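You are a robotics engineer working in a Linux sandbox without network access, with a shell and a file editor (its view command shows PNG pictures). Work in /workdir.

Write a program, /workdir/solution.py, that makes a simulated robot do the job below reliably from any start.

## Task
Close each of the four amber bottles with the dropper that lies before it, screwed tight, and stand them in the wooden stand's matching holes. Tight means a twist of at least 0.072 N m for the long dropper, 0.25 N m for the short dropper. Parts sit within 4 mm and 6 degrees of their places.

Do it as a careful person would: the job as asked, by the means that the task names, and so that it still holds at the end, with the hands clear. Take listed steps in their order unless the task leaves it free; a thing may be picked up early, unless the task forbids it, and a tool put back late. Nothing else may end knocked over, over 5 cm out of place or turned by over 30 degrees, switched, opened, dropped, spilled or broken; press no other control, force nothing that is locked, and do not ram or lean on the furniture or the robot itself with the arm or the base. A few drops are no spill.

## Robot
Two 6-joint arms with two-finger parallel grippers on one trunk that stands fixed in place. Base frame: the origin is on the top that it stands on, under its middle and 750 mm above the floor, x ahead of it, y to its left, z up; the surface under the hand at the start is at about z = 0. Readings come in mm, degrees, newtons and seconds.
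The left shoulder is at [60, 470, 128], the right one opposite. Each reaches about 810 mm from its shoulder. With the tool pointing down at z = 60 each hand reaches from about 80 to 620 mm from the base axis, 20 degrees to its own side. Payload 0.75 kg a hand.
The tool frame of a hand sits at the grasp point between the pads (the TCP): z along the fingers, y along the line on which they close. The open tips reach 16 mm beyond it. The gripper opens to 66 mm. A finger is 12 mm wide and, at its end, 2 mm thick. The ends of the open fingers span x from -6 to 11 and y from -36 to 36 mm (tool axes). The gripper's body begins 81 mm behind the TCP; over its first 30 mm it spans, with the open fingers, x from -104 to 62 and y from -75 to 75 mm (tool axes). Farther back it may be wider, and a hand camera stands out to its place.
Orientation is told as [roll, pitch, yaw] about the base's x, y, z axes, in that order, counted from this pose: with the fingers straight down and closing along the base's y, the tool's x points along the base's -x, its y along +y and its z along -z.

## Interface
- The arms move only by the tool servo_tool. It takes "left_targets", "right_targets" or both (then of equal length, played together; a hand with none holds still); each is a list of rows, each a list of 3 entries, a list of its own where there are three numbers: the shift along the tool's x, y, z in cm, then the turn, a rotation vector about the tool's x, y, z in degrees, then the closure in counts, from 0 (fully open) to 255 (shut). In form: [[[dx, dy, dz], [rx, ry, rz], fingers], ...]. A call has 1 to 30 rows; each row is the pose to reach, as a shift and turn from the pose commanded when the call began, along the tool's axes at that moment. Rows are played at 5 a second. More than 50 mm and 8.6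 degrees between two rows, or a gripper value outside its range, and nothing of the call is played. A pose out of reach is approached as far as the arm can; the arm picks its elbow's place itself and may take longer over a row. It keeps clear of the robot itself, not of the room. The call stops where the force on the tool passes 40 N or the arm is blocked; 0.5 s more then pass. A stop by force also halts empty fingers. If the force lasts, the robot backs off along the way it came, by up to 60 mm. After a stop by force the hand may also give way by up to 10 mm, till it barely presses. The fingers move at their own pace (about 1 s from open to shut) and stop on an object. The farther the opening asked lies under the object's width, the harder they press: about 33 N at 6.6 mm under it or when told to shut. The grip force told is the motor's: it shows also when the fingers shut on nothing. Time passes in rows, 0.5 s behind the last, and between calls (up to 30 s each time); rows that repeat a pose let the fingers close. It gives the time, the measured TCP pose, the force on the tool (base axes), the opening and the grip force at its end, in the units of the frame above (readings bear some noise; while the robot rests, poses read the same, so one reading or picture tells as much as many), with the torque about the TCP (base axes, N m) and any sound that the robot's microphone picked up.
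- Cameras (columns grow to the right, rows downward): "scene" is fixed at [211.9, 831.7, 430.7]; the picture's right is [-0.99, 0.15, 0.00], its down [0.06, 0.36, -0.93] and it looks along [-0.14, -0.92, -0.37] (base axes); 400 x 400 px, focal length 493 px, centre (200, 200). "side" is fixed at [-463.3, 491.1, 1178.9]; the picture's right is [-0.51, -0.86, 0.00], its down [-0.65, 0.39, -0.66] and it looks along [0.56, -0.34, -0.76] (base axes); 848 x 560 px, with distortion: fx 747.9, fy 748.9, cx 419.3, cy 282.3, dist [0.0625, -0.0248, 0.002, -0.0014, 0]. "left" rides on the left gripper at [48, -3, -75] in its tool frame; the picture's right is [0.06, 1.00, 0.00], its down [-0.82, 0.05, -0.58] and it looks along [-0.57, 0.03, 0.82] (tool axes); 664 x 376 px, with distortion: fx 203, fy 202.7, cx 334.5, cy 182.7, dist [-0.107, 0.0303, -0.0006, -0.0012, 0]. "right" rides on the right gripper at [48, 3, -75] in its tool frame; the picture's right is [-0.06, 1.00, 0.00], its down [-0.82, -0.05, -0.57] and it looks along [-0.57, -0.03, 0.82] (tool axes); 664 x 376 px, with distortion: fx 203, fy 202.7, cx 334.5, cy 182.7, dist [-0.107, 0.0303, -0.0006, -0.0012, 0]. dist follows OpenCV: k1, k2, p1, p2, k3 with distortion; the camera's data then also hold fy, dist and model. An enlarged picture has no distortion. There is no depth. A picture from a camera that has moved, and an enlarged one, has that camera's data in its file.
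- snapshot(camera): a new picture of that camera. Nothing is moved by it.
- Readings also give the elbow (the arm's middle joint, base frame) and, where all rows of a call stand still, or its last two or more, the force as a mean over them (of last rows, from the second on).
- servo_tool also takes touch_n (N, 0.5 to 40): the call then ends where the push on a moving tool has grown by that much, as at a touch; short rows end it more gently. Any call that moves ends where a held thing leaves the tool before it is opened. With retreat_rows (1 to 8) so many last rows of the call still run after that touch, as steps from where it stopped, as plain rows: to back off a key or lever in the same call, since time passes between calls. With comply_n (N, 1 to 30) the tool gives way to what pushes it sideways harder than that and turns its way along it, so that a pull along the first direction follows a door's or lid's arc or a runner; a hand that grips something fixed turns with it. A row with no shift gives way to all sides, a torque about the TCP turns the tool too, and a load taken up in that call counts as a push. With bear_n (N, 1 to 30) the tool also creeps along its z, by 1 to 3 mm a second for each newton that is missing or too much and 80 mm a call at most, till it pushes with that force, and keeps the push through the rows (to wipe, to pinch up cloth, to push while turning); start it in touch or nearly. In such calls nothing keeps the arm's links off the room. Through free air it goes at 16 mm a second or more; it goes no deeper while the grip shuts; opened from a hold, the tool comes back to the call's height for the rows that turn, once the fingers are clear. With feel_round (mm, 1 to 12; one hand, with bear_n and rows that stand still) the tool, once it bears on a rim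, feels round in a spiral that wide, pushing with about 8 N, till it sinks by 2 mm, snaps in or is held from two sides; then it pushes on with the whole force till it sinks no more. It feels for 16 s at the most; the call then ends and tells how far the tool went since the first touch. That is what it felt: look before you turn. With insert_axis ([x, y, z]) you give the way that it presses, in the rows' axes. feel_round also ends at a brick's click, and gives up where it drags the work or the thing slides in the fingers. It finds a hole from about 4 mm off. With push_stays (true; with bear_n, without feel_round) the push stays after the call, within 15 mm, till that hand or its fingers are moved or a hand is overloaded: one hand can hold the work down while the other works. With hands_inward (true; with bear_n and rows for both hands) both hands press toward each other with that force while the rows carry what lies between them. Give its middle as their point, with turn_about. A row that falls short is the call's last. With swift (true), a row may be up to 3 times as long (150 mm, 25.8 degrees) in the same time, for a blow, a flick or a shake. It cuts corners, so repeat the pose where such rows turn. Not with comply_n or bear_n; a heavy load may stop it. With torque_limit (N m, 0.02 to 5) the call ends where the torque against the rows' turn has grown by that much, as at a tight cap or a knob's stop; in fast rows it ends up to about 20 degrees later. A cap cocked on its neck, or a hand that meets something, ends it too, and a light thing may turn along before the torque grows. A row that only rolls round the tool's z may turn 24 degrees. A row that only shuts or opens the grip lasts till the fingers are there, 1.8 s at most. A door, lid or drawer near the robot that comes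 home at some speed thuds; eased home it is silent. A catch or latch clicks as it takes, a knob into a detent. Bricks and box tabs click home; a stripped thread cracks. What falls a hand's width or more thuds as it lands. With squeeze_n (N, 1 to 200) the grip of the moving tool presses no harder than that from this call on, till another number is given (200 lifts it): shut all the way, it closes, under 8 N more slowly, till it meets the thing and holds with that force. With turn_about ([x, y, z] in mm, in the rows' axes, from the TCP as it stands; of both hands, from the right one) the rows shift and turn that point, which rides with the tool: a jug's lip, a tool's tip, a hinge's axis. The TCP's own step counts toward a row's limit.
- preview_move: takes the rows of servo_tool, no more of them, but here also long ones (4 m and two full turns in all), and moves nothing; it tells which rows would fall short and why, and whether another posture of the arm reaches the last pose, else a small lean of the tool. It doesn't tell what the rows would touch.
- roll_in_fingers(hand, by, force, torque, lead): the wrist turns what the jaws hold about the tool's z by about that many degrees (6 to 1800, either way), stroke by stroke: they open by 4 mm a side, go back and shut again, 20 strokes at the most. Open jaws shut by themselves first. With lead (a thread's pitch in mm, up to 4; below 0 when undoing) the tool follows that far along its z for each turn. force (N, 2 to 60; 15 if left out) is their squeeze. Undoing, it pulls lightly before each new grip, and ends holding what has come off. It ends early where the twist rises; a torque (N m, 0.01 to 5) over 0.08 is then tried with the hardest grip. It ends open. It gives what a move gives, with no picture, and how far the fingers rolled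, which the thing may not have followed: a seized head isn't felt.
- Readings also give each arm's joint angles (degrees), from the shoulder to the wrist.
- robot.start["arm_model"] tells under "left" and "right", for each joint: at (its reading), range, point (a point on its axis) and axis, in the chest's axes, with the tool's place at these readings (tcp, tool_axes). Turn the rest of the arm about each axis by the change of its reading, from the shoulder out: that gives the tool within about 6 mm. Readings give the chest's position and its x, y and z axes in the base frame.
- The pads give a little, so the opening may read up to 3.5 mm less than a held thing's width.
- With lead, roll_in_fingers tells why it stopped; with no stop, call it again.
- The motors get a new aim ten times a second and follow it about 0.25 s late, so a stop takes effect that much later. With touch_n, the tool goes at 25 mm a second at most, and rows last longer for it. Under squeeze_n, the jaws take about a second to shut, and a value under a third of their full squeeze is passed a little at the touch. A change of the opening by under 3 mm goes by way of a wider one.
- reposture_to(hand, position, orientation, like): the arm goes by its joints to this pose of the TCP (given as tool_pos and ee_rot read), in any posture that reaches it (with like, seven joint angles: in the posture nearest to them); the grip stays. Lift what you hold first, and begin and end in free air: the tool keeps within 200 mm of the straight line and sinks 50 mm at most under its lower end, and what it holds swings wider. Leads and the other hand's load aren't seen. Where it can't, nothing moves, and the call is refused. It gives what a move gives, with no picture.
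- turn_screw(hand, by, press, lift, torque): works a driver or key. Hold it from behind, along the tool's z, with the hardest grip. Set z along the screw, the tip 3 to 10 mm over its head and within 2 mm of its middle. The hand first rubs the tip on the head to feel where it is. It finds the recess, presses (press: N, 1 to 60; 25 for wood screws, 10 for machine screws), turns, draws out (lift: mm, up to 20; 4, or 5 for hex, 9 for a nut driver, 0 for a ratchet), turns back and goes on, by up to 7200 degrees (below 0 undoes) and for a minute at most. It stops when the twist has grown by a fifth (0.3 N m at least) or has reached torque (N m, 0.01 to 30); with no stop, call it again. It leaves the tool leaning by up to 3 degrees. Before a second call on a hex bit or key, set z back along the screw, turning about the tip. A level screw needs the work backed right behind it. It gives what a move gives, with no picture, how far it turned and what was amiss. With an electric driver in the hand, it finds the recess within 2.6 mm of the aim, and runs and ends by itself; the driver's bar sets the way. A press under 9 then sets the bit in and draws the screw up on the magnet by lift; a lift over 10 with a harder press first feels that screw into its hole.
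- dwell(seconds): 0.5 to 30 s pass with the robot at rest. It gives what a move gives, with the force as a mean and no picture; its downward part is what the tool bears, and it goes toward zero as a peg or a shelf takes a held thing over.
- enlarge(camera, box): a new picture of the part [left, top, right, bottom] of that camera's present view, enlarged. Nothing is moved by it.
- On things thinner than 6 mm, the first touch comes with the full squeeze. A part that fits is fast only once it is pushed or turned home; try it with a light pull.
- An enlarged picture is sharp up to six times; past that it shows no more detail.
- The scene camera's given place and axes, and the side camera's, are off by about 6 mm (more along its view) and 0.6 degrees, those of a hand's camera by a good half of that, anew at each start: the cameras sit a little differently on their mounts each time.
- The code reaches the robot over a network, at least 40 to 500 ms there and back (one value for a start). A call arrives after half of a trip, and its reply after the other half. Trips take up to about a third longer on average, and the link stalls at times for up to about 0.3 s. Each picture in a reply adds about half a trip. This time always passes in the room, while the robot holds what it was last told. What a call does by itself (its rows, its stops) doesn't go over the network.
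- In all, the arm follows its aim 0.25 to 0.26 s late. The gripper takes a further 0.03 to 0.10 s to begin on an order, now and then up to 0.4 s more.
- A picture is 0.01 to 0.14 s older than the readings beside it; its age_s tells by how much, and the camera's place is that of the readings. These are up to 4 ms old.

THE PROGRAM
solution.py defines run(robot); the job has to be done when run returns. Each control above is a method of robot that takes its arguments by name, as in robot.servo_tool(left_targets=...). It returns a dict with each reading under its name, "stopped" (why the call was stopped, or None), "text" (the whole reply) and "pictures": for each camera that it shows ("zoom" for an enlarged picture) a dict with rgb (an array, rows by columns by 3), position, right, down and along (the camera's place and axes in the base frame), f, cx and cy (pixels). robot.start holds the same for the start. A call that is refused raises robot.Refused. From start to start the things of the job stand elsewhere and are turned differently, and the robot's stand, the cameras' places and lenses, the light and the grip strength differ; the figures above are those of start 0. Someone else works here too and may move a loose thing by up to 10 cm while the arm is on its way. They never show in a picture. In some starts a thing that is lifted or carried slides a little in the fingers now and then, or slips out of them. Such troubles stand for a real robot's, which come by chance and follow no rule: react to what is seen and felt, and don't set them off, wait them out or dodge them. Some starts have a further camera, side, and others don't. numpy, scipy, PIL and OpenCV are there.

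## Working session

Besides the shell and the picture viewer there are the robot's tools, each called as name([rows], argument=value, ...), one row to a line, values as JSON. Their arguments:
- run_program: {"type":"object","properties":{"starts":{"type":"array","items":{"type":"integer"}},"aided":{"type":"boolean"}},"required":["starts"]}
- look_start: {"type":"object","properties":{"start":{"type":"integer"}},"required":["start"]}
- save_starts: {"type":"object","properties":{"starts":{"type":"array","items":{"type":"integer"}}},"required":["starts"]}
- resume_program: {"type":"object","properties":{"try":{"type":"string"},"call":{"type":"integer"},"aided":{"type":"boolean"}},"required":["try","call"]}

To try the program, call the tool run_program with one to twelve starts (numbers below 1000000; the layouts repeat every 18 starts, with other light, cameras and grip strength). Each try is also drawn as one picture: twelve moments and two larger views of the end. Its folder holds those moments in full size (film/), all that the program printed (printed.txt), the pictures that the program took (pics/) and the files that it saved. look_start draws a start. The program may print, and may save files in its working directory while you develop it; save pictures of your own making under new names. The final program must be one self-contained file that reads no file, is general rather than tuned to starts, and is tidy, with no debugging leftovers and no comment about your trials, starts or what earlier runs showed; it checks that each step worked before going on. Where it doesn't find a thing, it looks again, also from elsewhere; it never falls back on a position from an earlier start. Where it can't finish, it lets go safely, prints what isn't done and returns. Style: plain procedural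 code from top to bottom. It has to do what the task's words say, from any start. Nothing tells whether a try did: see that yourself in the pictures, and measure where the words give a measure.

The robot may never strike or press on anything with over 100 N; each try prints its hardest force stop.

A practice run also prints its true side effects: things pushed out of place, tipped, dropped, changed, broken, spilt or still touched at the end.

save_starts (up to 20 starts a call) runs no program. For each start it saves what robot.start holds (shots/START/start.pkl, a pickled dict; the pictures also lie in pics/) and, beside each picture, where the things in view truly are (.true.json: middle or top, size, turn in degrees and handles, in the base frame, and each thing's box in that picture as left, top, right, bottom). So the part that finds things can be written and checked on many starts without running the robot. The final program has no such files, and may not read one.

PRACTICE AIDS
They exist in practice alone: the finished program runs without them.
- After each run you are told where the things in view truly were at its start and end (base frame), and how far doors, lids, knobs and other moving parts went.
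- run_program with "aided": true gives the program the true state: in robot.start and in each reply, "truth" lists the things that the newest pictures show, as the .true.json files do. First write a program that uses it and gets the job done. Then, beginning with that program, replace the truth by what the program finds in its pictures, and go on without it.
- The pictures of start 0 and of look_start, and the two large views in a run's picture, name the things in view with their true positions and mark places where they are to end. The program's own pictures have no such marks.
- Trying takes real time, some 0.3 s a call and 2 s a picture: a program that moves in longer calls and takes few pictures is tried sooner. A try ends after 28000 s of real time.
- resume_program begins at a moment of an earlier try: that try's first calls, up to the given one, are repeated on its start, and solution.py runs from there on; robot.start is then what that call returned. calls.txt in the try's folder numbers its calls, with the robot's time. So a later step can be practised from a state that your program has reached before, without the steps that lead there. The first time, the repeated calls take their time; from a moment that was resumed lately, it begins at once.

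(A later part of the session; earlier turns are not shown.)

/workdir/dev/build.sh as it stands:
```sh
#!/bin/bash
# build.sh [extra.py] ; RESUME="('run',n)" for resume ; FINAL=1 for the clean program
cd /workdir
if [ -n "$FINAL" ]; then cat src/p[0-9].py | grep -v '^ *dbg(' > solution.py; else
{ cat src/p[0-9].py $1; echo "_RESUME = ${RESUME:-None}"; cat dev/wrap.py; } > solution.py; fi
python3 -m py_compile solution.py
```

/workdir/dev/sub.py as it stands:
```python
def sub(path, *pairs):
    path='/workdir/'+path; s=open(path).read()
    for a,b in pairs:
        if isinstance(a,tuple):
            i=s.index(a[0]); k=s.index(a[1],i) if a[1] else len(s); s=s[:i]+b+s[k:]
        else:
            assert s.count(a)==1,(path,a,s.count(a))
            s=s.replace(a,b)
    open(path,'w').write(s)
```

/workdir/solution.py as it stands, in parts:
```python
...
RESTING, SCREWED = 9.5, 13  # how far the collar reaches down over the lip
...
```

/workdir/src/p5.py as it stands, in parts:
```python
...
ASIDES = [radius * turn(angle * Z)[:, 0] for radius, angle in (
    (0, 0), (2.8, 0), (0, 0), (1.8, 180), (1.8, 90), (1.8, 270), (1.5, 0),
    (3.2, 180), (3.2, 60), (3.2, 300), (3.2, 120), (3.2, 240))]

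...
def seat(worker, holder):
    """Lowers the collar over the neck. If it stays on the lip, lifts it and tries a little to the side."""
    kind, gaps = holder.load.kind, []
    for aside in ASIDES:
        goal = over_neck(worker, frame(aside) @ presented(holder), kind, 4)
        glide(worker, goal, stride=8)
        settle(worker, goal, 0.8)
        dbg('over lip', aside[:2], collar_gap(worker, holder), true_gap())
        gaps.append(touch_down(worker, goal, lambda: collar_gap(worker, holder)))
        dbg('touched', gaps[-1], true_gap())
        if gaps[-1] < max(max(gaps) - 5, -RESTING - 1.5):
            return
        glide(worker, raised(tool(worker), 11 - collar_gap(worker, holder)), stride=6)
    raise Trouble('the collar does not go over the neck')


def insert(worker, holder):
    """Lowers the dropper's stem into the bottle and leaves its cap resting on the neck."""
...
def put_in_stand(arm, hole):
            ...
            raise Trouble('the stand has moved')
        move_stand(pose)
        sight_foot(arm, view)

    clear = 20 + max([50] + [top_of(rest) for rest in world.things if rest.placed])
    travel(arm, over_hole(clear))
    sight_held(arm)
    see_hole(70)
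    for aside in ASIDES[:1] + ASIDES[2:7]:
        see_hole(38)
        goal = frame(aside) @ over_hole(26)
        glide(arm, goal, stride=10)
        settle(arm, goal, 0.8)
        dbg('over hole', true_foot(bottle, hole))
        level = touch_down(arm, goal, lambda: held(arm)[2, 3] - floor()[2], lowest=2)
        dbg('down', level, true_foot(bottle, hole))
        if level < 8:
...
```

```bash
cd /workdir && cat > /tmp/edit9.py <<'EOF'
import sys; sys.path.insert(0,'dev')
from sub import sub
sub('src/p5.py',
 ("""    (0, 0), (2.8, 0), (0, 0), (1.8, 180), (1.8, 90), (1.8, 270), (1.5, 0),
    (3.2, 180), (3.2, 60), (3.2, 300), (3.2, 120), (3.2, 240))]""",
  """    (0, 0), (2.8, 0), (0, 0), (1.8, 180), (1.8, 90), (1.8, 270), (1.5, 0))]"""),
 ("max(max(gaps) - 5, -RESTING - 1.5)", "max(max(gaps) - 5, -RESTING)"),
 ("ASIDES[:1] + ASIDES[2:7]", "ASIDES[:1] + ASIDES[2:]"))
EOF
python3 /tmp/edit9.py && dev/build.sh && timeout 550 python3 -W ignore dev/mock.py 17 2>&1 | tail -15; FINAL=1 dev/build.sh && cp solution.py dev/sol_020.py && diff dev/sol_018.py solution.py; grep -c dbg solution.py
```

```text
17 0 348 4 []
17 1 497 4 []
1193,1194c1193
<     (0, 0), (2.8, 0), (0, 0), (1.8, 180), (1.8, 90), (1.8, 270), (1.5, 0),
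<     (3.2, 180), (3.2, 60), (3.2, 300), (3.2, 120), (3.2, 240))]
---
>     (0, 0), (2.8, 0), (0, 0), (1.8, 180), (1.8, 90), (1.8, 270), (1.5, 0))]
1301c1300
<         if gaps[-1] < max(max(gaps) - 5, -RESTING - 1.5):
---
>         if gaps[-1] < max(max(gaps) - 5, -RESTING):
1467c1466
<     for aside in ASIDES[:1] + ASIDES[2:7]:
---
>     for aside in ASIDES[:1] + ASIDES[2:]:
0
```

run_program(starts=[302,303,304,305,306,307,308,309,310,311,312,313], aided=false)

```text
start 302: the program ran to its end; ended at 1353 s after 753 calls; force stops 0; side effects: none; picture: runs/020_start302/film.png
truly, at the start (base frame, mm): large dropper bottle middle [256.0, 440.0, 56.0], turned -116.0 degrees; slim dropper bottle middle [361.0, 2.0, 29.0], turned -122.0 degrees; squat dropper bottle middle [335.0, -59.0, 28.0], turned -51.0 degrees; squat dropper bottle middle [148.0, -60.0, 28.0], turned 157.0 degrees; long dropper middle [229.0, 363.0, 8.0], turned -123.0 degrees; short dropper middle [226.0, 217.0, 10.0], turned -109.0 degrees; short dropper middle [316.0, 121.0, 10.0], turned -106.0 degrees; short dropper middle [255.0, -60.0, 10.0], turned -83.0 degrees; perfume cap middle [463.0, 234.0, 159.0], turned -82.0 degrees; perfume bottle middle [463.0, 234.0, 111.0], turned -82.0 degrees; deodorant cap middle [459.0, 58.0, 100.0], turned -94.0 degrees; swivel mirror middle [546.0, 219.0, 239.0], turned to 124.1 degrees (shut 0.0, open 180.0); organiser lid middle [493.0, 218.0, 121.0], turned to -0.0 degrees (shut 0.0, open 67.0); roll-on deodorant middle [459.0, 58.0, 57.0], turned -94.0 degrees; organiser top drawer middle [496.0, 219.0, 80.0], slid to 0.0 (shut 0.0, open 140.0); make-up organiser middle [505.0, 218.0, 129.0], turned -90.0 degrees
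truly, at the end (base frame, mm): large dropper bottle middle [353.0, -233.0, 62.0], turned -167.0 degrees; slim dropper bottle middle [352.0, -286.0, 35.0], turned -155.0 degrees; squat dropper bottle middle [353.0, -336.0, 34.0], turned -64.0 degrees; squat dropper bottle middle [353.0, -386.0, 34.0], turned 167.0 degrees; long dropper middle [353.0, -233.0, 79.0], turned -47.0 degrees; short dropper middle [352.0, -286.0, 52.0], turned -48.0 degrees; short dropper middle [353.0, -336.0, 51.0], turned -44.0 degrees; short dropper middle [353.0, -386.0, 51.0], turned 130.0 degrees; glass stirring rod middle [215.0, -450.0, 3.0], turned -82.0 degrees; small beaker middle [350.0, -500.0, 34.0], turned -60.0 degrees; oil pump middle [511.0, -470.0, 183.0], slid to -0.0 (shut 0.0, open 15.0); wooden bottle stand middle [352.0, -309.0, 12.0], turned -90.0 degrees; perfume cap middle [463.0, 234.0, 159.0], turned -82.0 degrees; perfume bottle middle [463.0, 234.0, 111.0], turned -82.0 degrees; organiser lid middle [493.0, 218.0, 121.0], turned to -0.0 degrees (shut 0.0, open 67.0); jojoba pump bottle middle [525.0, -470.0, 80.0], turned -90.0 degrees
truly, parts that move: swivel mirror turns from 0 (shut) to 180 (open) degrees: 124.1 at the start, 124.1 to 124.1 on the way, 124.1 at the end; organiser lid turns from 0 (shut) to 67 (open) degrees: -0 at the start, -0 to -0 on the way, -0 at the end; organiser top drawer slides from 0 (shut) to 140 (open) mm: 0 at the start, 0 to 0 on the way, 0 at the end; oil pump slides from 0 (shut) to 15 (open) mm: -0 at the start, -0 to -0 on the way, -0 at the end; organiser bottom drawer slides from 0 (shut) to 140 (open) mm: 0 at the start, 0 to 0 on the way, 0 at the end

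start 303: the program ran to its end; ended at 1434 s after 881 calls; force stops 0; side effects: none; picture: runs/020_start303/film.png
truly, at the start (base frame, mm): large dropper bottle middle [222.0, 493.0, 56.0], turned -74.0 degrees; slim dropper bottle middle [148.0, 63.0, 29.0], turned -100.0 degrees; squat dropper bottle middle [252.0, 264.0, 28.0], turned 36.0 degrees; squat dropper bottle middle [288.0, 5.0, 28.0], turned -29.0 degrees; long dropper middle [275.0, 397.0, 8.0], turned -103.0 degrees; short dropper middle [207.0, 172.0, 10.0], turned -85.0 degrees; short dropper middle [353.0, 156.0, 10.0], turned -107.0 degrees; short dropper middle [364.0, -8.0, 10.0], turned -121.0 degrees; oil pump middle [562.0, -470.0, 183.0], slid to -0.0 (shut 0.0, open 15.0); small beaker middle [400.0, -500.0, 34.0], turned -60.0 degrees; jojoba pump bottle middle [575.0, -470.0, 80.0], turned -90.0 degrees; glass stirring rod middle [265.0, -450.0, 3.0], turned -82.0 degrees; wooden bottle stand middle [400.0, -310.0, 12.0], turned -90.0 degrees; small funnel middle [498.0, -603.0, 25.0], turned -50.0 degrees; perfume cap middle [513.0, 234.0, 159.0], turned -82.0 degrees; perfume bottle middle [513.0, 234.0, 111.0], turned -82.0 degrees
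truly, at the end (base frame, mm): large dropper bottle middle [400.0, -234.0, 62.0], turned -139.0 degrees; slim dropper bottle middle [401.0, -285.0, 35.0], turned -79.0 degrees; squat dropper bottle middle [402.0, -335.0, 34.0], turned 29.0 degrees; squat dropper bottle middle [402.0, -386.0, 34.0], turned 1.0 degrees; long dropper middle [400.0, -234.0, 79.0], turned -50.0 degrees; short dropper middle [401.0, -285.0, 52.0], turned -44.0 degrees; short dropper middle [402.0, -335.0, 51.0], turned -43.0 degrees; short dropper middle [402.0, -386.0, 51.0], turned 138.0 degrees; glass stirring rod middle [265.0, -450.0, 3.0], turned -82.0 degrees; small beaker middle [400.0, -500.0, 34.0], turned -60.0 degrees; wooden bottle stand middle [401.0, -309.0, 12.0], turned -90.0 degrees; perfume cap middle [513.0, 234.0, 159.0], turned -82.0 degrees; oil pump middle [562.0, -470.0, 183.0], slid to -0.0 (shut 0.0, open 15.0); perfume bottle middle [513.0, 234.0, 111.0], turned -82.0 degrees; organiser lid middle [543.0, 218.0, 121.0], turned to -0.0 degrees (shut 0.0, open 67.0); jojoba pump bottle middle [575.0, -470.0, 80.0], turned -90.0 degrees
truly, parts that move: oil pump slides from 0 (shut) to 15 (open) mm: -0 at the start, -0 to -0 on the way, -0 at the end; organiser lid turns from 0 (shut) to 67 (open) degrees: -0 at the start, -0 to -0 on the way, -0 at the end; swivel mirror turns from 0 (shut) to 180 (open) degrees: 124.1 at the start, 124.1 to 124.1 on the way, 124.1 at the end; organiser top drawer slides from 0 (shut) to 140 (open) mm: 0 at the start, 0 to 0 on the way, 0 at the end; organiser bottom drawer slides from 0 (shut) to 140 (open) mm: 0 at the start, 0 to 0 on the way, 0 at the end
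Trouble: the stem does not line up with the neck.
Trouble: the stem does not line up with the neck.
Trouble: the stem has met the lip.
Trouble: the collar does not go over the neck.

start 304: the program ran to its end; ended at 1108 s after 678 calls; force stops 0; side effects: none; picture: runs/020_start304/film.png
truly, at the start (base frame, mm): large dropper bottle middle [198.0, 280.0, 56.0], turned -141.0 degrees; slim dropper bottle middle [297.0, 55.0, 29.0], turned -173.0 degrees; squat dropper bottle middle [303.0, -120.0, 28.0], turned -140.0 degrees; squat dropper bottle middle [110.0, 38.0, 28.0], turned 25.0 degrees; long dropper middle [235.0, 379.0, 8.0], turned -74.0 degrees; short dropper middle [392.0, 241.0, 10.0], turned -128.0 degrees; short dropper middle [198.0, 48.0, 10.0], turned -86.0 degrees; short dropper middle [250.0, -22.0, 10.0], turned -74.0 degrees; perfume cap middle [513.0, 234.0, 159.0], turned -82.0 degrees; perfume bottle middle [513.0, 234.0, 111.0], turned -82.0 degrees; organiser lid middle [543.0, 218.0, 121.0], turned to -0.0 degrees (shut 0.0, open 67.0); deodorant cap middle [509.0, 58.0, 100.0], turned -94.0 degrees; organiser top drawer middle [546.0, 219.0, 80.0], slid to 0.0 (shut 0.0, open 140.0); swivel mirror middle [596.0, 219.0, 239.0], turned to 124.1 degrees (shut 0.0, open 180.0); roll-on deodorant middle [509.0, 58.0, 57.0], turned -94.0 degrees; make-up organiser middle [555.0, 218.0, 129.0], turned -90.0 degrees
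truly, at the end (base frame, mm): large dropper bottle middle [399.0, -234.0, 62.0], turned -158.0 degrees; slim dropper bottle middle [400.0, -287.0, 35.0], turned -179.0 degrees; squat dropper bottle middle [401.0, -387.0, 34.0], turned -106.0 degrees; squat dropper bottle middle [400.0, -336.0, 34.0], turned 44.0 degrees; long dropper middle [399.0, -234.0, 79.0], turned -58.0 degrees; short dropper middle [400.0, -287.0, 52.0], turned -44.0 degrees; short dropper middle [400.0, -336.0, 52.0], turned 140.0 degrees; short dropper middle [401.0, -387.0, 51.0], turned 142.0 degrees; glass stirring rod middle [265.0, -450.0, 3.0], turned -82.0 degrees; small beaker middle [400.0, -500.0, 34.0], turned -60.0 degrees; wooden bottle stand middle [400.0, -310.0, 12.0], turned -90.0 degrees; perfume cap middle [513.0, 234.0, 159.0], turned -82.0 degrees; oil pump middle [561.0, -470.0, 183.0], slid to -0.0 (shut 0.0, open 15.0); perfume bottle middle [513.0, 234.0, 111.0], turned -82.0 degrees; organiser lid middle [543.0, 218.0, 121.0], turned to -0.0 degrees (shut 0.0, open 67.0); kitchen scale middle [315.0, -690.0, 9.0], turned -90.0 degrees
truly, parts that move: organiser lid turns from 0 (shut) to 67 (open) degrees: -0 at the start, -0 to -0 on the way, -0 at the end; organiser top drawer slides from 0 (shut) to 140 (open) mm: 0 at the start, 0 to 0 on the way, 0 at the end; swivel mirror turns from 0 (shut) to 180 (open) degrees: 124.1 at the start, 124.1 to 124.1 on the way, 124.1 at the end; oil pump slides from 0 (shut) to 15 (open) mm: -0 at the start, -0 to -0 on the way, -0 at the end; organiser bottom drawer slides from 0 (shut) to 140 (open) mm: 0 at the start, 0 to 0 on the way, 0 at the end; kitchen scale tare button slides from 0 (shut) to 2 (open) mm: -0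 at the start, -0 to -0 on the way, -0 at the end

start 305: the program ran to its end; ended at 1255 s after 754 calls; force stops 0; side effects: none; picture: runs/020_start305/film.png
truly, at the start (base frame, mm): large dropper bottle middle [421.0, 425.0, 56.0], turned -7.0 degrees; slim dropper bottle middle [207.0, 220.0, 29.0], turned -132.0 degrees; squat dropper bottle middle [88.0, -46.0, 28.0], turned 63.0 degrees; squat dropper bottle middle [311.0, -41.0, 28.0], turned -4.0 degrees; long dropper middle [298.0, 366.0, 8.0], turned -112.0 degrees; short dropper middle [307.0, 201.0, 10.0], turned -132.0 degrees; short dropper middle [161.0, 55.0, 10.0], turned -82.0 degrees; short dropper middle [262.0, 36.0, 10.0], turned -134.0 degrees; perfume cap middle [463.0, 184.0, 159.0], turned -82.0 degrees; perfume bottle middle [463.0, 184.0, 111.0], turned -82.0 degrees; organiser lid middle [493.0, 168.0, 121.0], turned to -0.0 degrees (shut 0.0, open 67.0); deodorant cap middle [459.0, 8.0, 100.0], turned -94.0 degrees; organiser top drawer middle [496.0, 169.0, 80.0], slid to 0.0 (shut 0.0, open 140.0); swivel mirror middle [546.0, 169.0, 239.0], turned to 124.1 degrees (shut 0.0, open 180.0); roll-on deodorant middle [459.0, 8.0, 57.0], turned -94.0 degrees; make-up organiser middle [505.0, 168.0, 129.0], turned -90.0 degrees
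truly, at the end (base frame, mm): large dropper bottle middle [350.0, -285.0, 62.0], turned -61.0 degrees; slim dropper bottle middle [350.0, -337.0, 35.0], turned -131.0 degrees; squat dropper bottle middle [351.0, -386.0, 34.0], turned 41.0 degrees; squat dropper bottle middle [352.0, -436.0, 34.0], turned 28.0 degrees; long dropper middle [350.0, -285.0, 79.0], turned -53.0 degrees; short dropper middle [350.0, -337.0, 52.0], turned -29.0 degrees; short dropper middle [351.0, -386.0, 52.0], turned 160.0 degrees; short dropper middle [352.0, -436.0, 51.0], turned 135.0 degrees; wooden bottle stand middle [351.0, -360.0, 12.0], turned -90.0 degrees; glass stirring rod middle [215.0, -500.0, 3.0], turned -82.0 degrees; small beaker middle [350.0, -550.0, 34.0], turned -60.0 degrees; oil pump middle [511.0, -520.0, 183.0], slid to -0.0 (shut 0.0, open 15.0); perfume cap middle [463.0, 184.0, 159.0], turned -82.0 degrees; perfume bottle middle [463.0, 184.0, 111.0], turned -82.0 degrees; jojoba pump bottle middle [525.0, -520.0, 80.0], turned -90.0 degrees; organiser lid middle [493.0, 168.0, 121.0], turned to -0.0 degrees (shut 0.0, open 67.0)
truly, parts that move: organiser lid turns from 0 (shut) to 67 (open) degrees: -0 at the start, -0 to -0 on the way, -0 at the end; organiser top drawer slides from 0 (shut) to 140 (open) mm: 0 at the start, 0 to 0 on the way, 0 at the end; swivel mirror turns from 0 (shut) to 180 (open) degrees: 124.1 at the start, 124.1 to 124.1 on the way, 124.1 at the end; oil pump slides from 0 (shut) to 15 (open) mm: -0 at the start, -0 to -0 on the way, -0 at the end; organiser bottom drawer slides from 0 (shut) to 140 (open) mm: 0 at the start, 0 to 0 on the way, 0 at the end
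Trouble: the right hand lost the large bottle.

start 306: the program ran to its end; ended at 1230 s after 735 calls; force stops 0; side effects: none; picture: runs/020_start306/film.png
truly, at the start (base frame, mm): large dropper bottle middle [65.0, 204.0, 56.0], turned -177.0 degrees; slim dropper bottle middle [284.0, 280.0, 29.0], turned -142.0 degrees; squat dropper bottle middle [217.0, 357.0, 28.0], turned -135.0 degrees; squat dropper bottle middle [132.0, 9.0, 28.0], turned 111.0 degrees; long dropper middle [172.0, 251.0, 8.0], turned -80.0 degrees; short dropper middle [193.0, 118.0, 10.0], turned -137.0 degrees; short dropper middle [294.0, 105.0, 10.0], turned -108.0 degrees; short dropper middle [183.0, -111.0, 10.0], turned -111.0 degrees; oil pump middle [512.0, -520.0, 183.0], slid to -0.0 (shut 0.0, open 15.0); jojoba pump bottle middle [525.0, -520.0, 80.0], turned -90.0 degrees; small beaker middle [350.0, -550.0, 34.0], turned -60.0 degrees; wooden bottle stand middle [350.0, -360.0, 12.0], turned -90.0 degrees; perfume cap middle [463.0, 184.0, 159.0], turned -82.0 degrees; small funnel middle [448.0, -653.0, 25.0], turned -50.0 degrees; glass stirring rod middle [215.0, -500.0, 3.0], turned -82.0 degrees; perfume bottle middle [463.0, 184.0, 111.0], turned -82.0 degrees
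truly, at the end (base frame, mm): large dropper bottle middle [349.0, -284.0, 62.0], turned -131.0 degrees; slim dropper bottle middle [350.0, -336.0, 35.0], turned -41.0 degrees; squat dropper bottle middle [351.0, -386.0, 34.0], turned -140.0 degrees; squat dropper bottle middle [352.0, -435.0, 34.0], turned 115.0 degrees; long dropper middle [349.0, -284.0, 79.0], turned -38.0 degrees; short dropper middle [350.0, -336.0, 52.0], turned -37.0 degrees; short dropper middle [351.0, -386.0, 51.0], turned -31.0 degrees; short dropper middle [352.0, -435.0, 51.0], turned 136.0 degrees; wooden bottle stand middle [350.0, -359.0, 12.0], turned -89.0 degrees; glass stirring rod middle [215.0, -500.0, 3.0], turned -82.0 degrees; small beaker middle [350.0, -550.0, 34.0], turned -60.0 degrees; oil pump middle [512.0, -520.0, 183.0], slid to -0.0 (shut 0.0, open 15.0); perfume cap middle [463.0, 184.0, 159.0], turned -82.0 degrees; perfume bottle middle [463.0, 184.0, 111.0], turned -82.0 degrees; jojoba pump bottle middle [525.0, -520.0, 80.0], turned -90.0 degrees; organiser lid middle [493.0, 168.0, 121.0], turned to -0.0 degrees (shut 0.0, open 67.0)
truly, parts that move: oil pump slides from 0 (shut) to 15 (open) mm: -0 at the start, -0 to -0 on the way, -0 at the end; organiser lid turns from 0 (shut) to 67 (open) degrees: -0 at the start, -0 to -0 on the way, -0 at the end; swivel mirror turns from 0 (shut) to 180 (open) degrees: 124.1 at the start, 124.1 to 124.1 on the way, 124.1 at the end; organiser top drawer slides from 0 (shut) to 140 (open) mm: 0 at the start, 0 to 0 on the way, 0 at the end; organiser bottom drawer slides from 0 (shut) to 140 (open) mm: 0 at the start, 0 to 0 on the way, 0 at the end

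start 307: the program ran to its end; ended at 1205 s after 748 calls; force stops 0; side effects: none; picture: runs/020_start307/film.png
truly, at the start (base frame, mm): large dropper bottle middle [98.0, 310.0, 56.0], turned -158.0 degrees; slim dropper bottle middle [266.0, 245.0, 29.0], turned 87.0 degrees; squat dropper bottle middle [406.0, 10.0, 28.0], turned 168.0 degrees; squat dropper bottle middle [245.0, -72.0, 28.0], turned 147.0 degrees; long dropper middle [220.0, 323.0, 8.0], turned -116.0 degrees; short dropper middle [380.0, 272.0, 10.0], turned -136.0 degrees; short dropper middle [362.0, 186.0, 10.0], turned -106.0 degrees; short dropper middle [284.0, -4.0, 10.0], turned -105.0 degrees; oil pump middle [562.0, -420.0, 183.0], slid to -0.0 (shut 0.0, open 15.0); small beaker middle [400.0, -450.0, 34.0], turned -60.0 degrees; small funnel middle [498.0, -553.0, 25.0], turned -50.0 degrees; jojoba pump bottle middle [575.0, -420.0, 80.0], turned -90.0 degrees; perfume cap middle [513.0, 284.0, 159.0], turned -82.0 degrees; glass stirring rod middle [265.0, -400.0, 3.0], turned -82.0 degrees; perfume bottle middle [513.0, 284.0, 111.0], turned -82.0 degrees; kitchen scale middle [315.0, -640.0, 9.0], turned -90.0 degrees
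truly, at the end (base frame, mm): large dropper bottle middle [401.0, -185.0, 62.0], turned 12.0 degrees; slim dropper bottle middle [401.0, -236.0, 35.0], turned 65.0 degrees; squat dropper bottle middle [402.0, -286.0, 34.0], turned 137.0 degrees; squat dropper bottle middle [400.0, -337.0, 34.0], turned 171.0 degrees; long dropper middle [401.0, -185.0, 79.0], turned 106.0 degrees; short dropper middle [401.0, -236.0, 52.0], turned -62.0 degrees; short dropper middle [402.0, -286.0, 52.0], turned -61.0 degrees; short dropper middle [400.0, -337.0, 51.0], turned 130.0 degrees; glass stirring rod middle [265.0, -400.0, 3.0], turned -82.0 degrees; small beaker middle [400.0, -450.0, 34.0], turned -60.0 degrees; perfume cap middle [513.0, 284.0, 159.0], turned -82.0 degrees; oil pump middle [562.0, -420.0, 183.0], slid to -0.0 (shut 0.0, open 15.0); wooden bottle stand middle [401.0, -260.0, 12.0], turned -90.0 degrees; perfume bottle middle [513.0, 284.0, 111.0], turned -82.0 degrees; organiser lid middle [543.0, 268.0, 121.0], turned to -0.0 degrees (shut 0.0, open 67.0); kitchen scale middle [315.0, -640.0, 9.0], turned -90.0 degrees
truly, parts that move: oil pump slides from 0 (shut) to 15 (open) mm: -0 at the start, -0 to -0 on the way, -0 at the end; organiser lid turns from 0 (shut) to 67 (open) degrees: -0 at the start, -0 to -0 on the way, -0 at the end; swivel mirror turns from 0 (shut) to 180 (open) degrees: 124.1 at the start, 124.1 to 124.1 on the way, 124.1 at the end; organiser top drawer slides from 0 (shut) to 140 (open) mm: 0 at the start, 0 to 0 on the way, 0 at the end; organiser bottom drawer slides from 0 (shut) to 140 (open) mm: 0 at the start, 0 to 0 on the way, 0 at the end; kitchen scale tare button slides from 0 (shut) to 2 (open) mm: -0 at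 the start, -0 to -0 on the way, -0 at the end
Trouble: the left hand lost the large bottle.
Trouble: the right hand lost the slim bottle.

start 308: the program ran to its end; ended at 1438 s after 783 calls; force stops 0; side effects: none; picture: runs/020_start308/film.png
truly, at the start (base frame, mm): large dropper bottle middle [186.0, 357.0, 56.0], turned -68.0 degrees; slim dropper bottle middle [332.0, 443.0, 29.0], turned 111.0 degrees; squat dropper bottle middle [177.0, -15.0, 28.0], turned -178.0 degrees; squat dropper bottle middle [385.0, -140.0, 28.0], turned -145.0 degrees; long dropper middle [280.0, 299.0, 8.0], turned -85.0 degrees; short dropper middle [305.0, 228.0, 10.0], turned -127.0 degrees; short dropper middle [253.0, 114.0, 10.0], turned -106.0 degrees; short dropper middle [341.0, -64.0, 10.0], turned -127.0 degrees; deodorant cap middle [459.0, 8.0, 100.0], turned -94.0 degrees; perfume cap middle [463.0, 184.0, 159.0], turned -82.0 degrees; roll-on deodorant middle [459.0, 8.0, 57.0], turned -94.0 degrees; perfume bottle middle [463.0, 184.0, 111.0], turned -82.0 degrees; swivel mirror middle [546.0, 169.0, 239.0], turned to 124.1 degrees (shut 0.0, open 180.0); organiser lid middle [493.0, 168.0, 121.0], turned to -0.0 degrees (shut 0.0, open 67.0); organiser top drawer middle [496.0, 169.0, 80.0], slid to 0.0 (shut 0.0, open 140.0); make-up organiser middle [505.0, 168.0, 129.0], turned -90.0 degrees
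truly, at the end (base frame, mm): large dropper bottle middle [352.0, -284.0, 62.0], turned -74.0 degrees; slim dropper bottle middle [351.0, -336.0, 35.0], turned -154.0 degrees; squat dropper bottle middle [352.0, -386.0, 34.0], turned -163.0 degrees; squat dropper bottle middle [351.0, -436.0, 34.0], turned -63.0 degrees; long dropper middle [352.0, -284.0, 79.0], turned -41.0 degrees; short dropper middle [351.0, -336.0, 52.0], turned -31.0 degrees; short dropper middle [352.0, -386.0, 51.0], turned -58.0 degrees; short dropper middle [351.0, -436.0, 51.0], turned 133.0 degrees; wooden bottle stand middle [351.0, -360.0, 12.0], turned -90.0 degrees; glass stirring rod middle [215.0, -500.0, 3.0], turned -82.0 degrees; small beaker middle [350.0, -550.0, 34.0], turned -60.0 degrees; oil pump middle [511.0, -520.0, 183.0], slid to -0.0 (shut 0.0, open 15.0); perfume cap middle [463.0, 184.0, 159.0], turned -82.0 degrees; perfume bottle middle [463.0, 184.0, 111.0], turned -82.0 degrees; jojoba pump bottle middle [525.0, -520.0, 80.0], turned -90.0 degrees; organiser lid middle [493.0, 168.0, 121.0], turned to -0.0 degrees (shut 0.0, open 67.0)
truly, parts that move: swivel mirror turns from 0 (shut) to 180 (open) degrees: 124.1 at the start, 124.1 to 124.1 on the way, 124.1 at the end; organiser lid turns from 0 (shut) to 67 (open) degrees: -0 at the start, -0 to -0 on the way, -0 at the end; organiser top drawer slides from 0 (shut) to 140 (open) mm: 0 at the start, 0 to 0 on the way, 0 at the end; oil pump slides from 0 (shut) to 15 (open) mm: -0 at the start, -0 to -0 on the way, -0 at the end; organiser bottom drawer slides from 0 (shut) to 140 (open) mm: 0 at the start, 0 to 0 on the way, 0 at the end
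Trouble: the squat bottle is not where it was.

start 309: the program ran to its end; ended at 1182 s after 761 calls; force stops 0; side effects: none; picture: runs/020_start309/film.png
truly, at the start (base frame, mm): large dropper bottle middle [279.0, 344.0, 56.0], turned 165.0 degrees; slim dropper bottle middle [272.0, 188.0, 29.0], turned 80.0 degrees; squat dropper bottle middle [272.0, 111.0, 28.0], turned 48.0 degrees; squat dropper bottle middle [228.0, -56.0, 28.0], turned -111.0 degrees; long dropper middle [221.0, 271.0, 8.0], turned -101.0 degrees; short dropper middle [366.0, 243.0, 10.0], turned -104.0 degrees; short dropper middle [235.0, 110.0, 10.0], turned -115.0 degrees; short dropper middle [284.0, -100.0, 10.0], turned -130.0 degrees; perfume cap middle [513.0, 184.0, 159.0], turned -82.0 degrees; perfume bottle middle [513.0, 184.0, 111.0], turned -82.0 degrees; deodorant cap middle [509.0, 8.0, 100.0], turned -94.0 degrees; organiser lid middle [543.0, 168.0, 121.0], turned to -0.0 degrees (shut 0.0, open 67.0); roll-on deodorant middle [509.0, 8.0, 57.0], turned -94.0 degrees; swivel mirror middle [596.0, 169.0, 239.0], turned to 124.1 degrees (shut 0.0, open 180.0); organiser top drawer middle [546.0, 169.0, 80.0], slid to 0.0 (shut 0.0, open 140.0); make-up organiser middle [555.0, 168.0, 129.0], turned -90.0 degrees
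truly, at the end (base frame, mm): large dropper bottle middle [400.0, -286.0, 62.0], turned 132.0 degrees; slim dropper bottle middle [401.0, -337.0, 35.0], turned 71.0 degrees; squat dropper bottle middle [400.0, -387.0, 34.0], turned 43.0 degrees; squat dropper bottle middle [400.0, -438.0, 34.0], turned -84.0 degrees; long dropper middle [400.0, -286.0, 79.0], turned -82.0 degrees; short dropper middle [401.0, -337.0, 52.0], turned -46.0 degrees; short dropper middle [400.0, -387.0, 51.0], turned -62.0 degrees; short dropper middle [400.0, -438.0, 51.0], turned 134.0 degrees; glass stirring rod middle [265.0, -500.0, 3.0], turned -82.0 degrees; wooden bottle stand middle [400.0, -360.0, 12.0], turned -90.0 degrees; small beaker middle [400.0, -550.0, 34.0], turned -60.0 degrees; oil pump middle [561.0, -520.0, 183.0], slid to -0.0 (shut 0.0, open 15.0); perfume cap middle [513.0, 184.0, 159.0], turned -82.0 degrees; perfume bottle middle [513.0, 184.0, 111.0], turned -82.0 degrees; jojoba pump bottle middle [575.0, -520.0, 80.0], turned -90.0 degrees; organiser lid middle [543.0, 168.0, 121.0], turned to -0.0 degrees (shut 0.0, open 67.0)
truly, parts that move: organiser lid turns from 0 (shut) to 67 (open) degrees: -0 at the start, -0 to -0 on the way, -0 at the end; swivel mirror turns from 0 (shut) to 180 (open) degrees: 124.1 at the start, 124.1 to 124.1 on the way, 124.1 at the end; organiser top drawer slides from 0 (shut) to 140 (open) mm: 0 at the start, 0 to 0 on the way, 0 at the end; organiser bottom drawer slides from 0 (shut) to 140 (open) mm: 0 at the start, 0 to 0 on the way, 0 at the end; oil pump slides from 0 (shut) to 15 (open) mm: -0 at the start, -0 to -0 on the way, -0 at the end
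Trouble: the collar does not go over the neck.

start 310: the program ran to its end; ended at 1368 s after 705 calls; force stops 0; side effects: none; picture: runs/020_start310/film.png
truly, at the start (base frame, mm): large dropper bottle middle [179.0, 351.0, 56.0], turned 41.0 degrees; slim dropper bottle middle [189.0, 127.0, 29.0], turned -69.0 degrees; squat dropper bottle middle [203.0, -61.0, 28.0], turned -29.0 degrees; squat dropper bottle middle [293.0, -106.0, 28.0], turned -40.0 degrees; long dropper middle [134.0, 300.0, 8.0], turned -135.0 degrees; short dropper middle [281.0, 212.0, 10.0], turned -112.0 degrees; short dropper middle [270.0, 108.0, 10.0], turned -113.0 degrees; short dropper middle [376.0, -92.0, 10.0], turned -87.0 degrees; deodorant cap middle [459.0, 8.0, 100.0], turned -94.0 degrees; perfume cap middle [463.0, 184.0, 159.0], turned -82.0 degrees; roll-on deodorant middle [459.0, 8.0, 57.0], turned -94.0 degrees; perfume bottle middle [463.0, 184.0, 111.0], turned -82.0 degrees; swivel mirror middle [546.0, 169.0, 239.0], turned to 124.1 degrees (shut 0.0, open 180.0); organiser lid middle [493.0, 168.0, 121.0], turned to -0.0 degrees (shut 0.0, open 67.0); organiser top drawer middle [496.0, 169.0, 80.0], slid to 0.0 (shut 0.0, open 140.0); make-up organiser middle [505.0, 168.0, 129.0], turned -90.0 degrees
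truly, at the end (base frame, mm): large dropper bottle middle [351.0, -285.0, 62.0], turned 48.0 degrees; slim dropper bottle middle [352.0, -337.0, 35.0], turned -62.0 degrees; squat dropper bottle middle [352.0, -387.0, 34.0], turned -7.0 degrees; squat dropper bottle middle [352.0, -438.0, 34.0], turned -5.0 degrees; long dropper middle [351.0, -285.0, 79.0], turned -32.0 degrees; short dropper middle [352.0, -337.0, 52.0], turned -37.0 degrees; short dropper middle [352.0, -387.0, 52.0], turned -36.0 degrees; short dropper middle [352.0, -438.0, 51.0], turned 136.0 degrees; wooden bottle stand middle [351.0, -360.0, 12.0], turned -90.0 degrees; glass stirring rod middle [215.0, -500.0, 3.0], turned -82.0 degrees; small beaker middle [350.0, -550.0, 34.0], turned -60.0 degrees; oil pump middle [511.0, -520.0, 183.0], slid to -0.0 (shut 0.0, open 15.0); perfume cap middle [463.0, 184.0, 159.0], turned -82.0 degrees; perfume bottle middle [463.0, 184.0, 111.0], turned -82.0 degrees; organiser lid middle [493.0, 168.0, 121.0], turned to -0.0 degrees (shut 0.0, open 67.0); jojoba pump bottle middle [525.0, -520.0, 80.0], turned -90.0 degrees
truly, parts that move: swivel mirror turns from 0 (shut) to 180 (open) degrees: 124.1 at the start, 124.1 to 124.1 on the way, 124.1 at the end; organiser lid turns from 0 (shut) to 67 (open) degrees: -0 at the start, -0 to -0 on the way, -0 at the end; organiser top drawer slides from 0 (shut) to 140 (open) mm: 0 at the start, 0 to 0 on the way, 0 at the end; oil pump slides from 0 (shut) to 15 (open) mm: -0 at the start, -0 to -0 on the way, -0 at the end; organiser bottom drawer slides from 0 (shut) to 140 (open) mm: 0 at the start, 0 to 0 on the way, 0 at the end

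start 311: the program ran to its end; ended at 1307 s after 754 calls; force stops 0; side effects: none; picture: runs/020_start311/film.png
truly, at the start (base frame, mm): large dropper bottle middle [272.0, 415.0, 56.0], turned -14.0 degrees; slim dropper bottle middle [96.0, 198.0, 29.0], turned -99.0 degrees; squat dropper bottle middle [352.0, 62.0, 28.0], turned -83.0 degrees; squat dropper bottle middle [101.0, 59.0, 28.0], turned 48.0 degrees; long dropper middle [267.0, 348.0, 8.0], turned -114.0 degrees; short dropper middle [226.0, 205.0, 10.0], turned -99.0 degrees; short dropper middle [271.0, 93.0, 10.0], turned -117.0 degrees; short dropper middle [169.0, -104.0, 10.0], turned -103.0 degrees; deodorant cap middle [459.0, 8.0, 100.0], turned -94.0 degrees; roll-on deodorant middle [459.0, 8.0, 57.0], turned -94.0 degrees; perfume cap middle [463.0, 184.0, 159.0], turned -82.0 degrees; swivel mirror middle [546.0, 169.0, 239.0], turned to 124.1 degrees (shut 0.0, open 180.0); perfume bottle middle [463.0, 184.0, 111.0], turned -82.0 degrees; organiser lid middle [493.0, 168.0, 121.0], turned to -0.0 degrees (shut 0.0, open 67.0); organiser top drawer middle [496.0, 169.0, 80.0], slid to 0.0 (shut 0.0, open 140.0); make-up organiser middle [505.0, 168.0, 129.0], turned -90.0 degrees
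truly, at the end (base frame, mm): large dropper bottle middle [351.0, -284.0, 62.0], turned -56.0 degrees; slim dropper bottle middle [350.0, -336.0, 35.0], turned -73.0 degrees; squat dropper bottle middle [351.0, -386.0, 34.0], turned -109.0 degrees; squat dropper bottle middle [351.0, -436.0, 34.0], turned 44.0 degrees; long dropper middle [351.0, -284.0, 79.0], turned -49.0 degrees; short dropper middle [350.0, -336.0, 52.0], turned -44.0 degrees; short dropper middle [351.0, -386.0, 51.0], turned -52.0 degrees; short dropper middle [351.0, -436.0, 51.0], turned 128.0 degrees; wooden bottle stand middle [351.0, -360.0, 12.0], turned -90.0 degrees; glass stirring rod middle [215.0, -500.0, 3.0], turned -82.0 degrees; small beaker middle [350.0, -550.0, 34.0], turned -60.0 degrees; oil pump middle [511.0, -520.0, 183.0], slid to -0.0 (shut 0.0, open 15.0); perfume cap middle [463.0, 184.0, 159.0], turned -82.0 degrees; perfume bottle middle [463.0, 184.0, 111.0], turned -82.0 degrees; jojoba pump bottle middle [525.0, -520.0, 80.0], turned -90.0 degrees; organiser lid middle [493.0, 168.0, 121.0], turned to -0.0 degrees (shut 0.0, open 67.0)
truly, parts that move: swivel mirror turns from 0 (shut) to 180 (open) degrees: 124.1 at the start, 124.1 to 124.1 on the way, 124.1 at the end; organiser lid turns from 0 (shut) to 67 (open) degrees: -0 at the start, -0 to -0 on the way, -0 at the end; organiser top drawer slides from 0 (shut) to 140 (open) mm: 0 at the start, 0 to 0 on the way, 0 at the end; oil pump slides from 0 (shut) to 15 (open) mm: -0 at the start, -0 to -0 on the way, -0 at the end; organiser bottom drawer slides from 0 (shut) to 140 (open) mm: 0 at the start, 0 to 0 on the way, 0 at the end

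start 312: the program ran to its end; ended at 1234 s after 747 calls; force stops 0; side effects: none; picture: runs/020_start312/film.png
truly, at the start (base frame, mm): large dropper bottle middle [196.0, 395.0, 56.0], turned -168.0 degrees; slim dropper bottle middle [277.0, 443.0, 29.0], turned 1.0 degrees; squat dropper bottle middle [164.0, -18.0, 28.0], turned 63.0 degrees; squat dropper bottle middle [152.0, 49.0, 28.0], turned 165.0 degrees; long dropper middle [227.0, 334.0, 8.0], turned -87.0 degrees; short dropper middle [224.0, 240.0, 10.0], turned -129.0 degrees; short dropper middle [237.0, 92.0, 10.0], turned -105.0 degrees; short dropper middle [195.0, -100.0, 10.0], turned -110.0 degrees; deodorant cap middle [409.0, 8.0, 100.0], turned -94.0 degrees; roll-on deodorant middle [409.0, 8.0, 57.0], turned -94.0 degrees; perfume cap middle [413.0, 184.0, 159.0], turned -82.0 degrees; organiser lid middle [443.0, 168.0, 121.0], turned to -0.0 degrees (shut 0.0, open 67.0); perfume bottle middle [413.0, 184.0, 111.0], turned -82.0 degrees; swivel mirror middle [496.0, 169.0, 239.0], turned to 124.1 degrees (shut 0.0, open 180.0); organiser top drawer middle [446.0, 169.0, 80.0], slid to 0.0 (shut 0.0, open 140.0); make-up organiser middle [455.0, 168.0, 129.0], turned -90.0 degrees
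truly, at the end (base frame, mm): large dropper bottle middle [302.0, -284.0, 62.0], turned -156.0 degrees; slim dropper bottle middle [302.0, -335.0, 35.0], turned -72.0 degrees; squat dropper bottle middle [303.0, -435.0, 34.0], turned 79.0 degrees; squat dropper bottle middle [303.0, -385.0, 34.0], turned -163.0 degrees; long dropper middle [302.0, -284.0, 79.0], turned -8.0 degrees; short dropper middle [302.0, -335.0, 52.0], turned -101.0 degrees; short dropper middle [303.0, -385.0, 52.0], turned -35.0 degrees; short dropper middle [303.0, -435.0, 51.0], turned 142.0 degrees; oil pump middle [461.0, -520.0, 183.0], slid to -0.0 (shut 0.0, open 15.0); wooden bottle stand middle [302.0, -358.0, 12.0], turned -90.0 degrees; small beaker middle [300.0, -550.0, 34.0], turned -60.0 degrees; perfume cap middle [413.0, 184.0, 159.0], turned -82.0 degrees; glass stirring rod middle [165.0, -500.0, 3.0], turned -82.0 degrees; perfume bottle middle [413.0, 184.0, 111.0], turned -82.0 degrees; jojoba pump bottle middle [475.0, -520.0, 80.0], turned -90.0 degrees; organiser lid middle [443.0, 168.0, 121.0], turned to -0.0 degrees (shut 0.0, open 67.0)
truly, parts that move: organiser lid turns from 0 (shut) to 67 (open) degrees: -0 at the start, -0 to -0 on the way, -0 at the end; swivel mirror turns from 0 (shut) to 180 (open) degrees: 124.1 at the start, 124.1 to 124.1 on the way, 124.1 at the end; organiser top drawer slides from 0 (shut) to 140 (open) mm: 0 at the start, 0 to 0 on the way, 0 at the end; oil pump slides from 0 (shut) to 15 (open) mm: -0 at the start, -0 to -0 on the way, -0 at the end; organiser bottom drawer slides from 0 (shut) to 140 (open) mm: 0 at the start, 0 to 0 on the way, 0 at the end

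start 313: the program ran to its end; ended at 1216 s after 714 calls; force stops 0; side effects: none; picture: runs/020_start313/film.png
truly, at the start (base frame, mm): large dropper bottle middle [166.0, 202.0, 56.0], turned -106.0 degrees; slim dropper bottle middle [237.0, 418.0, 29.0], turned 116.0 degrees; squat dropper bottle middle [419.0, 273.0, 28.0], turned -12.0 degrees; squat dropper bottle middle [195.0, 6.0, 28.0], turned 72.0 degrees; long dropper middle [238.0, 315.0, 8.0], turned -89.0 degrees; short dropper middle [320.0, 248.0, 10.0], turned -121.0 degrees; short dropper middle [325.0, 168.0, 10.0], turned -119.0 degrees; short dropper middle [300.0, 10.0, 10.0], turned -71.0 degrees; perfume cap middle [513.0, 234.0, 159.0], turned -82.0 degrees; deodorant cap middle [509.0, 58.0, 100.0], turned -94.0 degrees; perfume bottle middle [513.0, 234.0, 111.0], turned -82.0 degrees; swivel mirror middle [596.0, 219.0, 239.0], turned to 124.1 degrees (shut 0.0, open 180.0); roll-on deodorant middle [509.0, 58.0, 57.0], turned -94.0 degrees; organiser lid middle [543.0, 218.0, 121.0], turned to -0.0 degrees (shut 0.0, open 67.0); organiser top drawer middle [546.0, 219.0, 80.0], slid to 0.0 (shut 0.0, open 140.0); make-up organiser middle [555.0, 218.0, 129.0], turned -90.0 degrees
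truly, at the end (base frame, mm): large dropper bottle middle [399.0, -235.0, 62.0], turned -105.0 degrees; slim dropper bottle middle [399.0, -287.0, 35.0], turned 65.0 degrees; squat dropper bottle middle [399.0, -338.0, 34.0], turned -62.0 degrees; squat dropper bottle middle [400.0, -387.0, 34.0], turned 87.0 degrees; long dropper middle [399.0, -235.0, 79.0], turned -60.0 degrees; short dropper middle [399.0, -287.0, 52.0], turned -52.0 degrees; short dropper middle [399.0, -338.0, 52.0], turned -57.0 degrees; short dropper middle [400.0, -387.0, 51.0], turned 141.0 degrees; glass stirring rod middle [265.0, -450.0, 3.0], turned -82.0 degrees; small beaker middle [400.0, -500.0, 34.0], turned -60.0 degrees; wooden bottle stand middle [400.0, -310.0, 12.0], turned -90.0 degrees; perfume cap middle [513.0, 234.0, 159.0], turned -82.0 degrees; oil pump middle [561.0, -470.0, 183.0], slid to -0.0 (shut 0.0, open 15.0); perfume bottle middle [513.0, 234.0, 111.0], turned -82.0 degrees; organiser lid middle [543.0, 218.0, 121.0], turned to -0.0 degrees (shut 0.0, open 67.0); jojoba pump bottle middle [575.0, -470.0, 80.0], turned -90.0 degrees
truly, parts that move: swivel mirror turns from 0 (shut) to 180 (open) degrees: 124.1 at the start, 124.1 to 124.1 on the way, 124.1 at the end; organiser lid turns from 0 (shut) to 67 (open) degrees: -0 at the start, -0 to -0 on the way, -0 at the end; organiser top drawer slides from 0 (shut) to 140 (open) mm: 0 at the start, 0 to 0 on the way, 0 at the end; oil pump slides from 0 (shut) to 15 (open) mm: -0 at the start, -0 to -0 on the way, -0 at the end; organiser bottom drawer slides from 0 (shut) to 140 (open) mm: 0 at the start, 0 to 0 on the way, 0 at the end
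```

```bash
cd /workdir && cat dev/finalpics.py && ls runs/020_start303 && ls runs/020_start303/pics | wc -l && head -5 runs/020_start303/calls.txt && cat runs/020_start303/printed.txt
```

```text
# finalpics.py RUN [from to] : list wide pictures of a FINAL run, or montage of a range -> pics/m1.png
import sys,glob,json,cv2,numpy as np
run=sys.argv[1]; F=sorted(glob.glob(f'/workdir/runs/{run}/pics/*_zoom.png'))
if len(sys.argv)<3:
    for i,f in enumerate(F):
        j=json.load(open(f[:-3]+'json')); im=cv2.imread(f)
        if i>22 and j['f']<400: print(i,f[-12:],im.shape,round(j['f']),np.round(j['position']))
else:
    T=[]
    for i in range(int(sys.argv[2]),int(sys.argv[3])):
        im=cv2.imread(F[i]); s=250/max(im.shape[:2]); im=cv2.resize((255*(im/255.)**.6).astype('uint8'),None,fx=s,fy=s,interpolation=cv2.INTER_AREA)
        t=np.zeros((250,250,3),'uint8'); t[:im.shape[0],:im.shape[1]]=im; cv2.putText(t,f'{i} {F[i][-12:-9]}',(3,14),0,.5,(0,255,255)); T.append(t)
    while len(T)%5: T.append(T[0]*0)
    cv2.imwrite('/workdir/pics/m1.png',np.vstack([np.hstack(T[i:i+5]) for i in range(0,len(T),5)]))
calls.txt
film
film.png
pics
printed.txt
solution.py
318
1 2.1 s servo_tool
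2 4.6 s servo_tool
3 6.9 s servo_tool
4 7.1 s enlarge
5 10.7 s servo_tool
Trouble: the stem does not line up with the neck.
Trouble: the stem does not line up with the neck.
Trouble: the stem has met the lip.
Trouble: the collar does not go over the neck.
```

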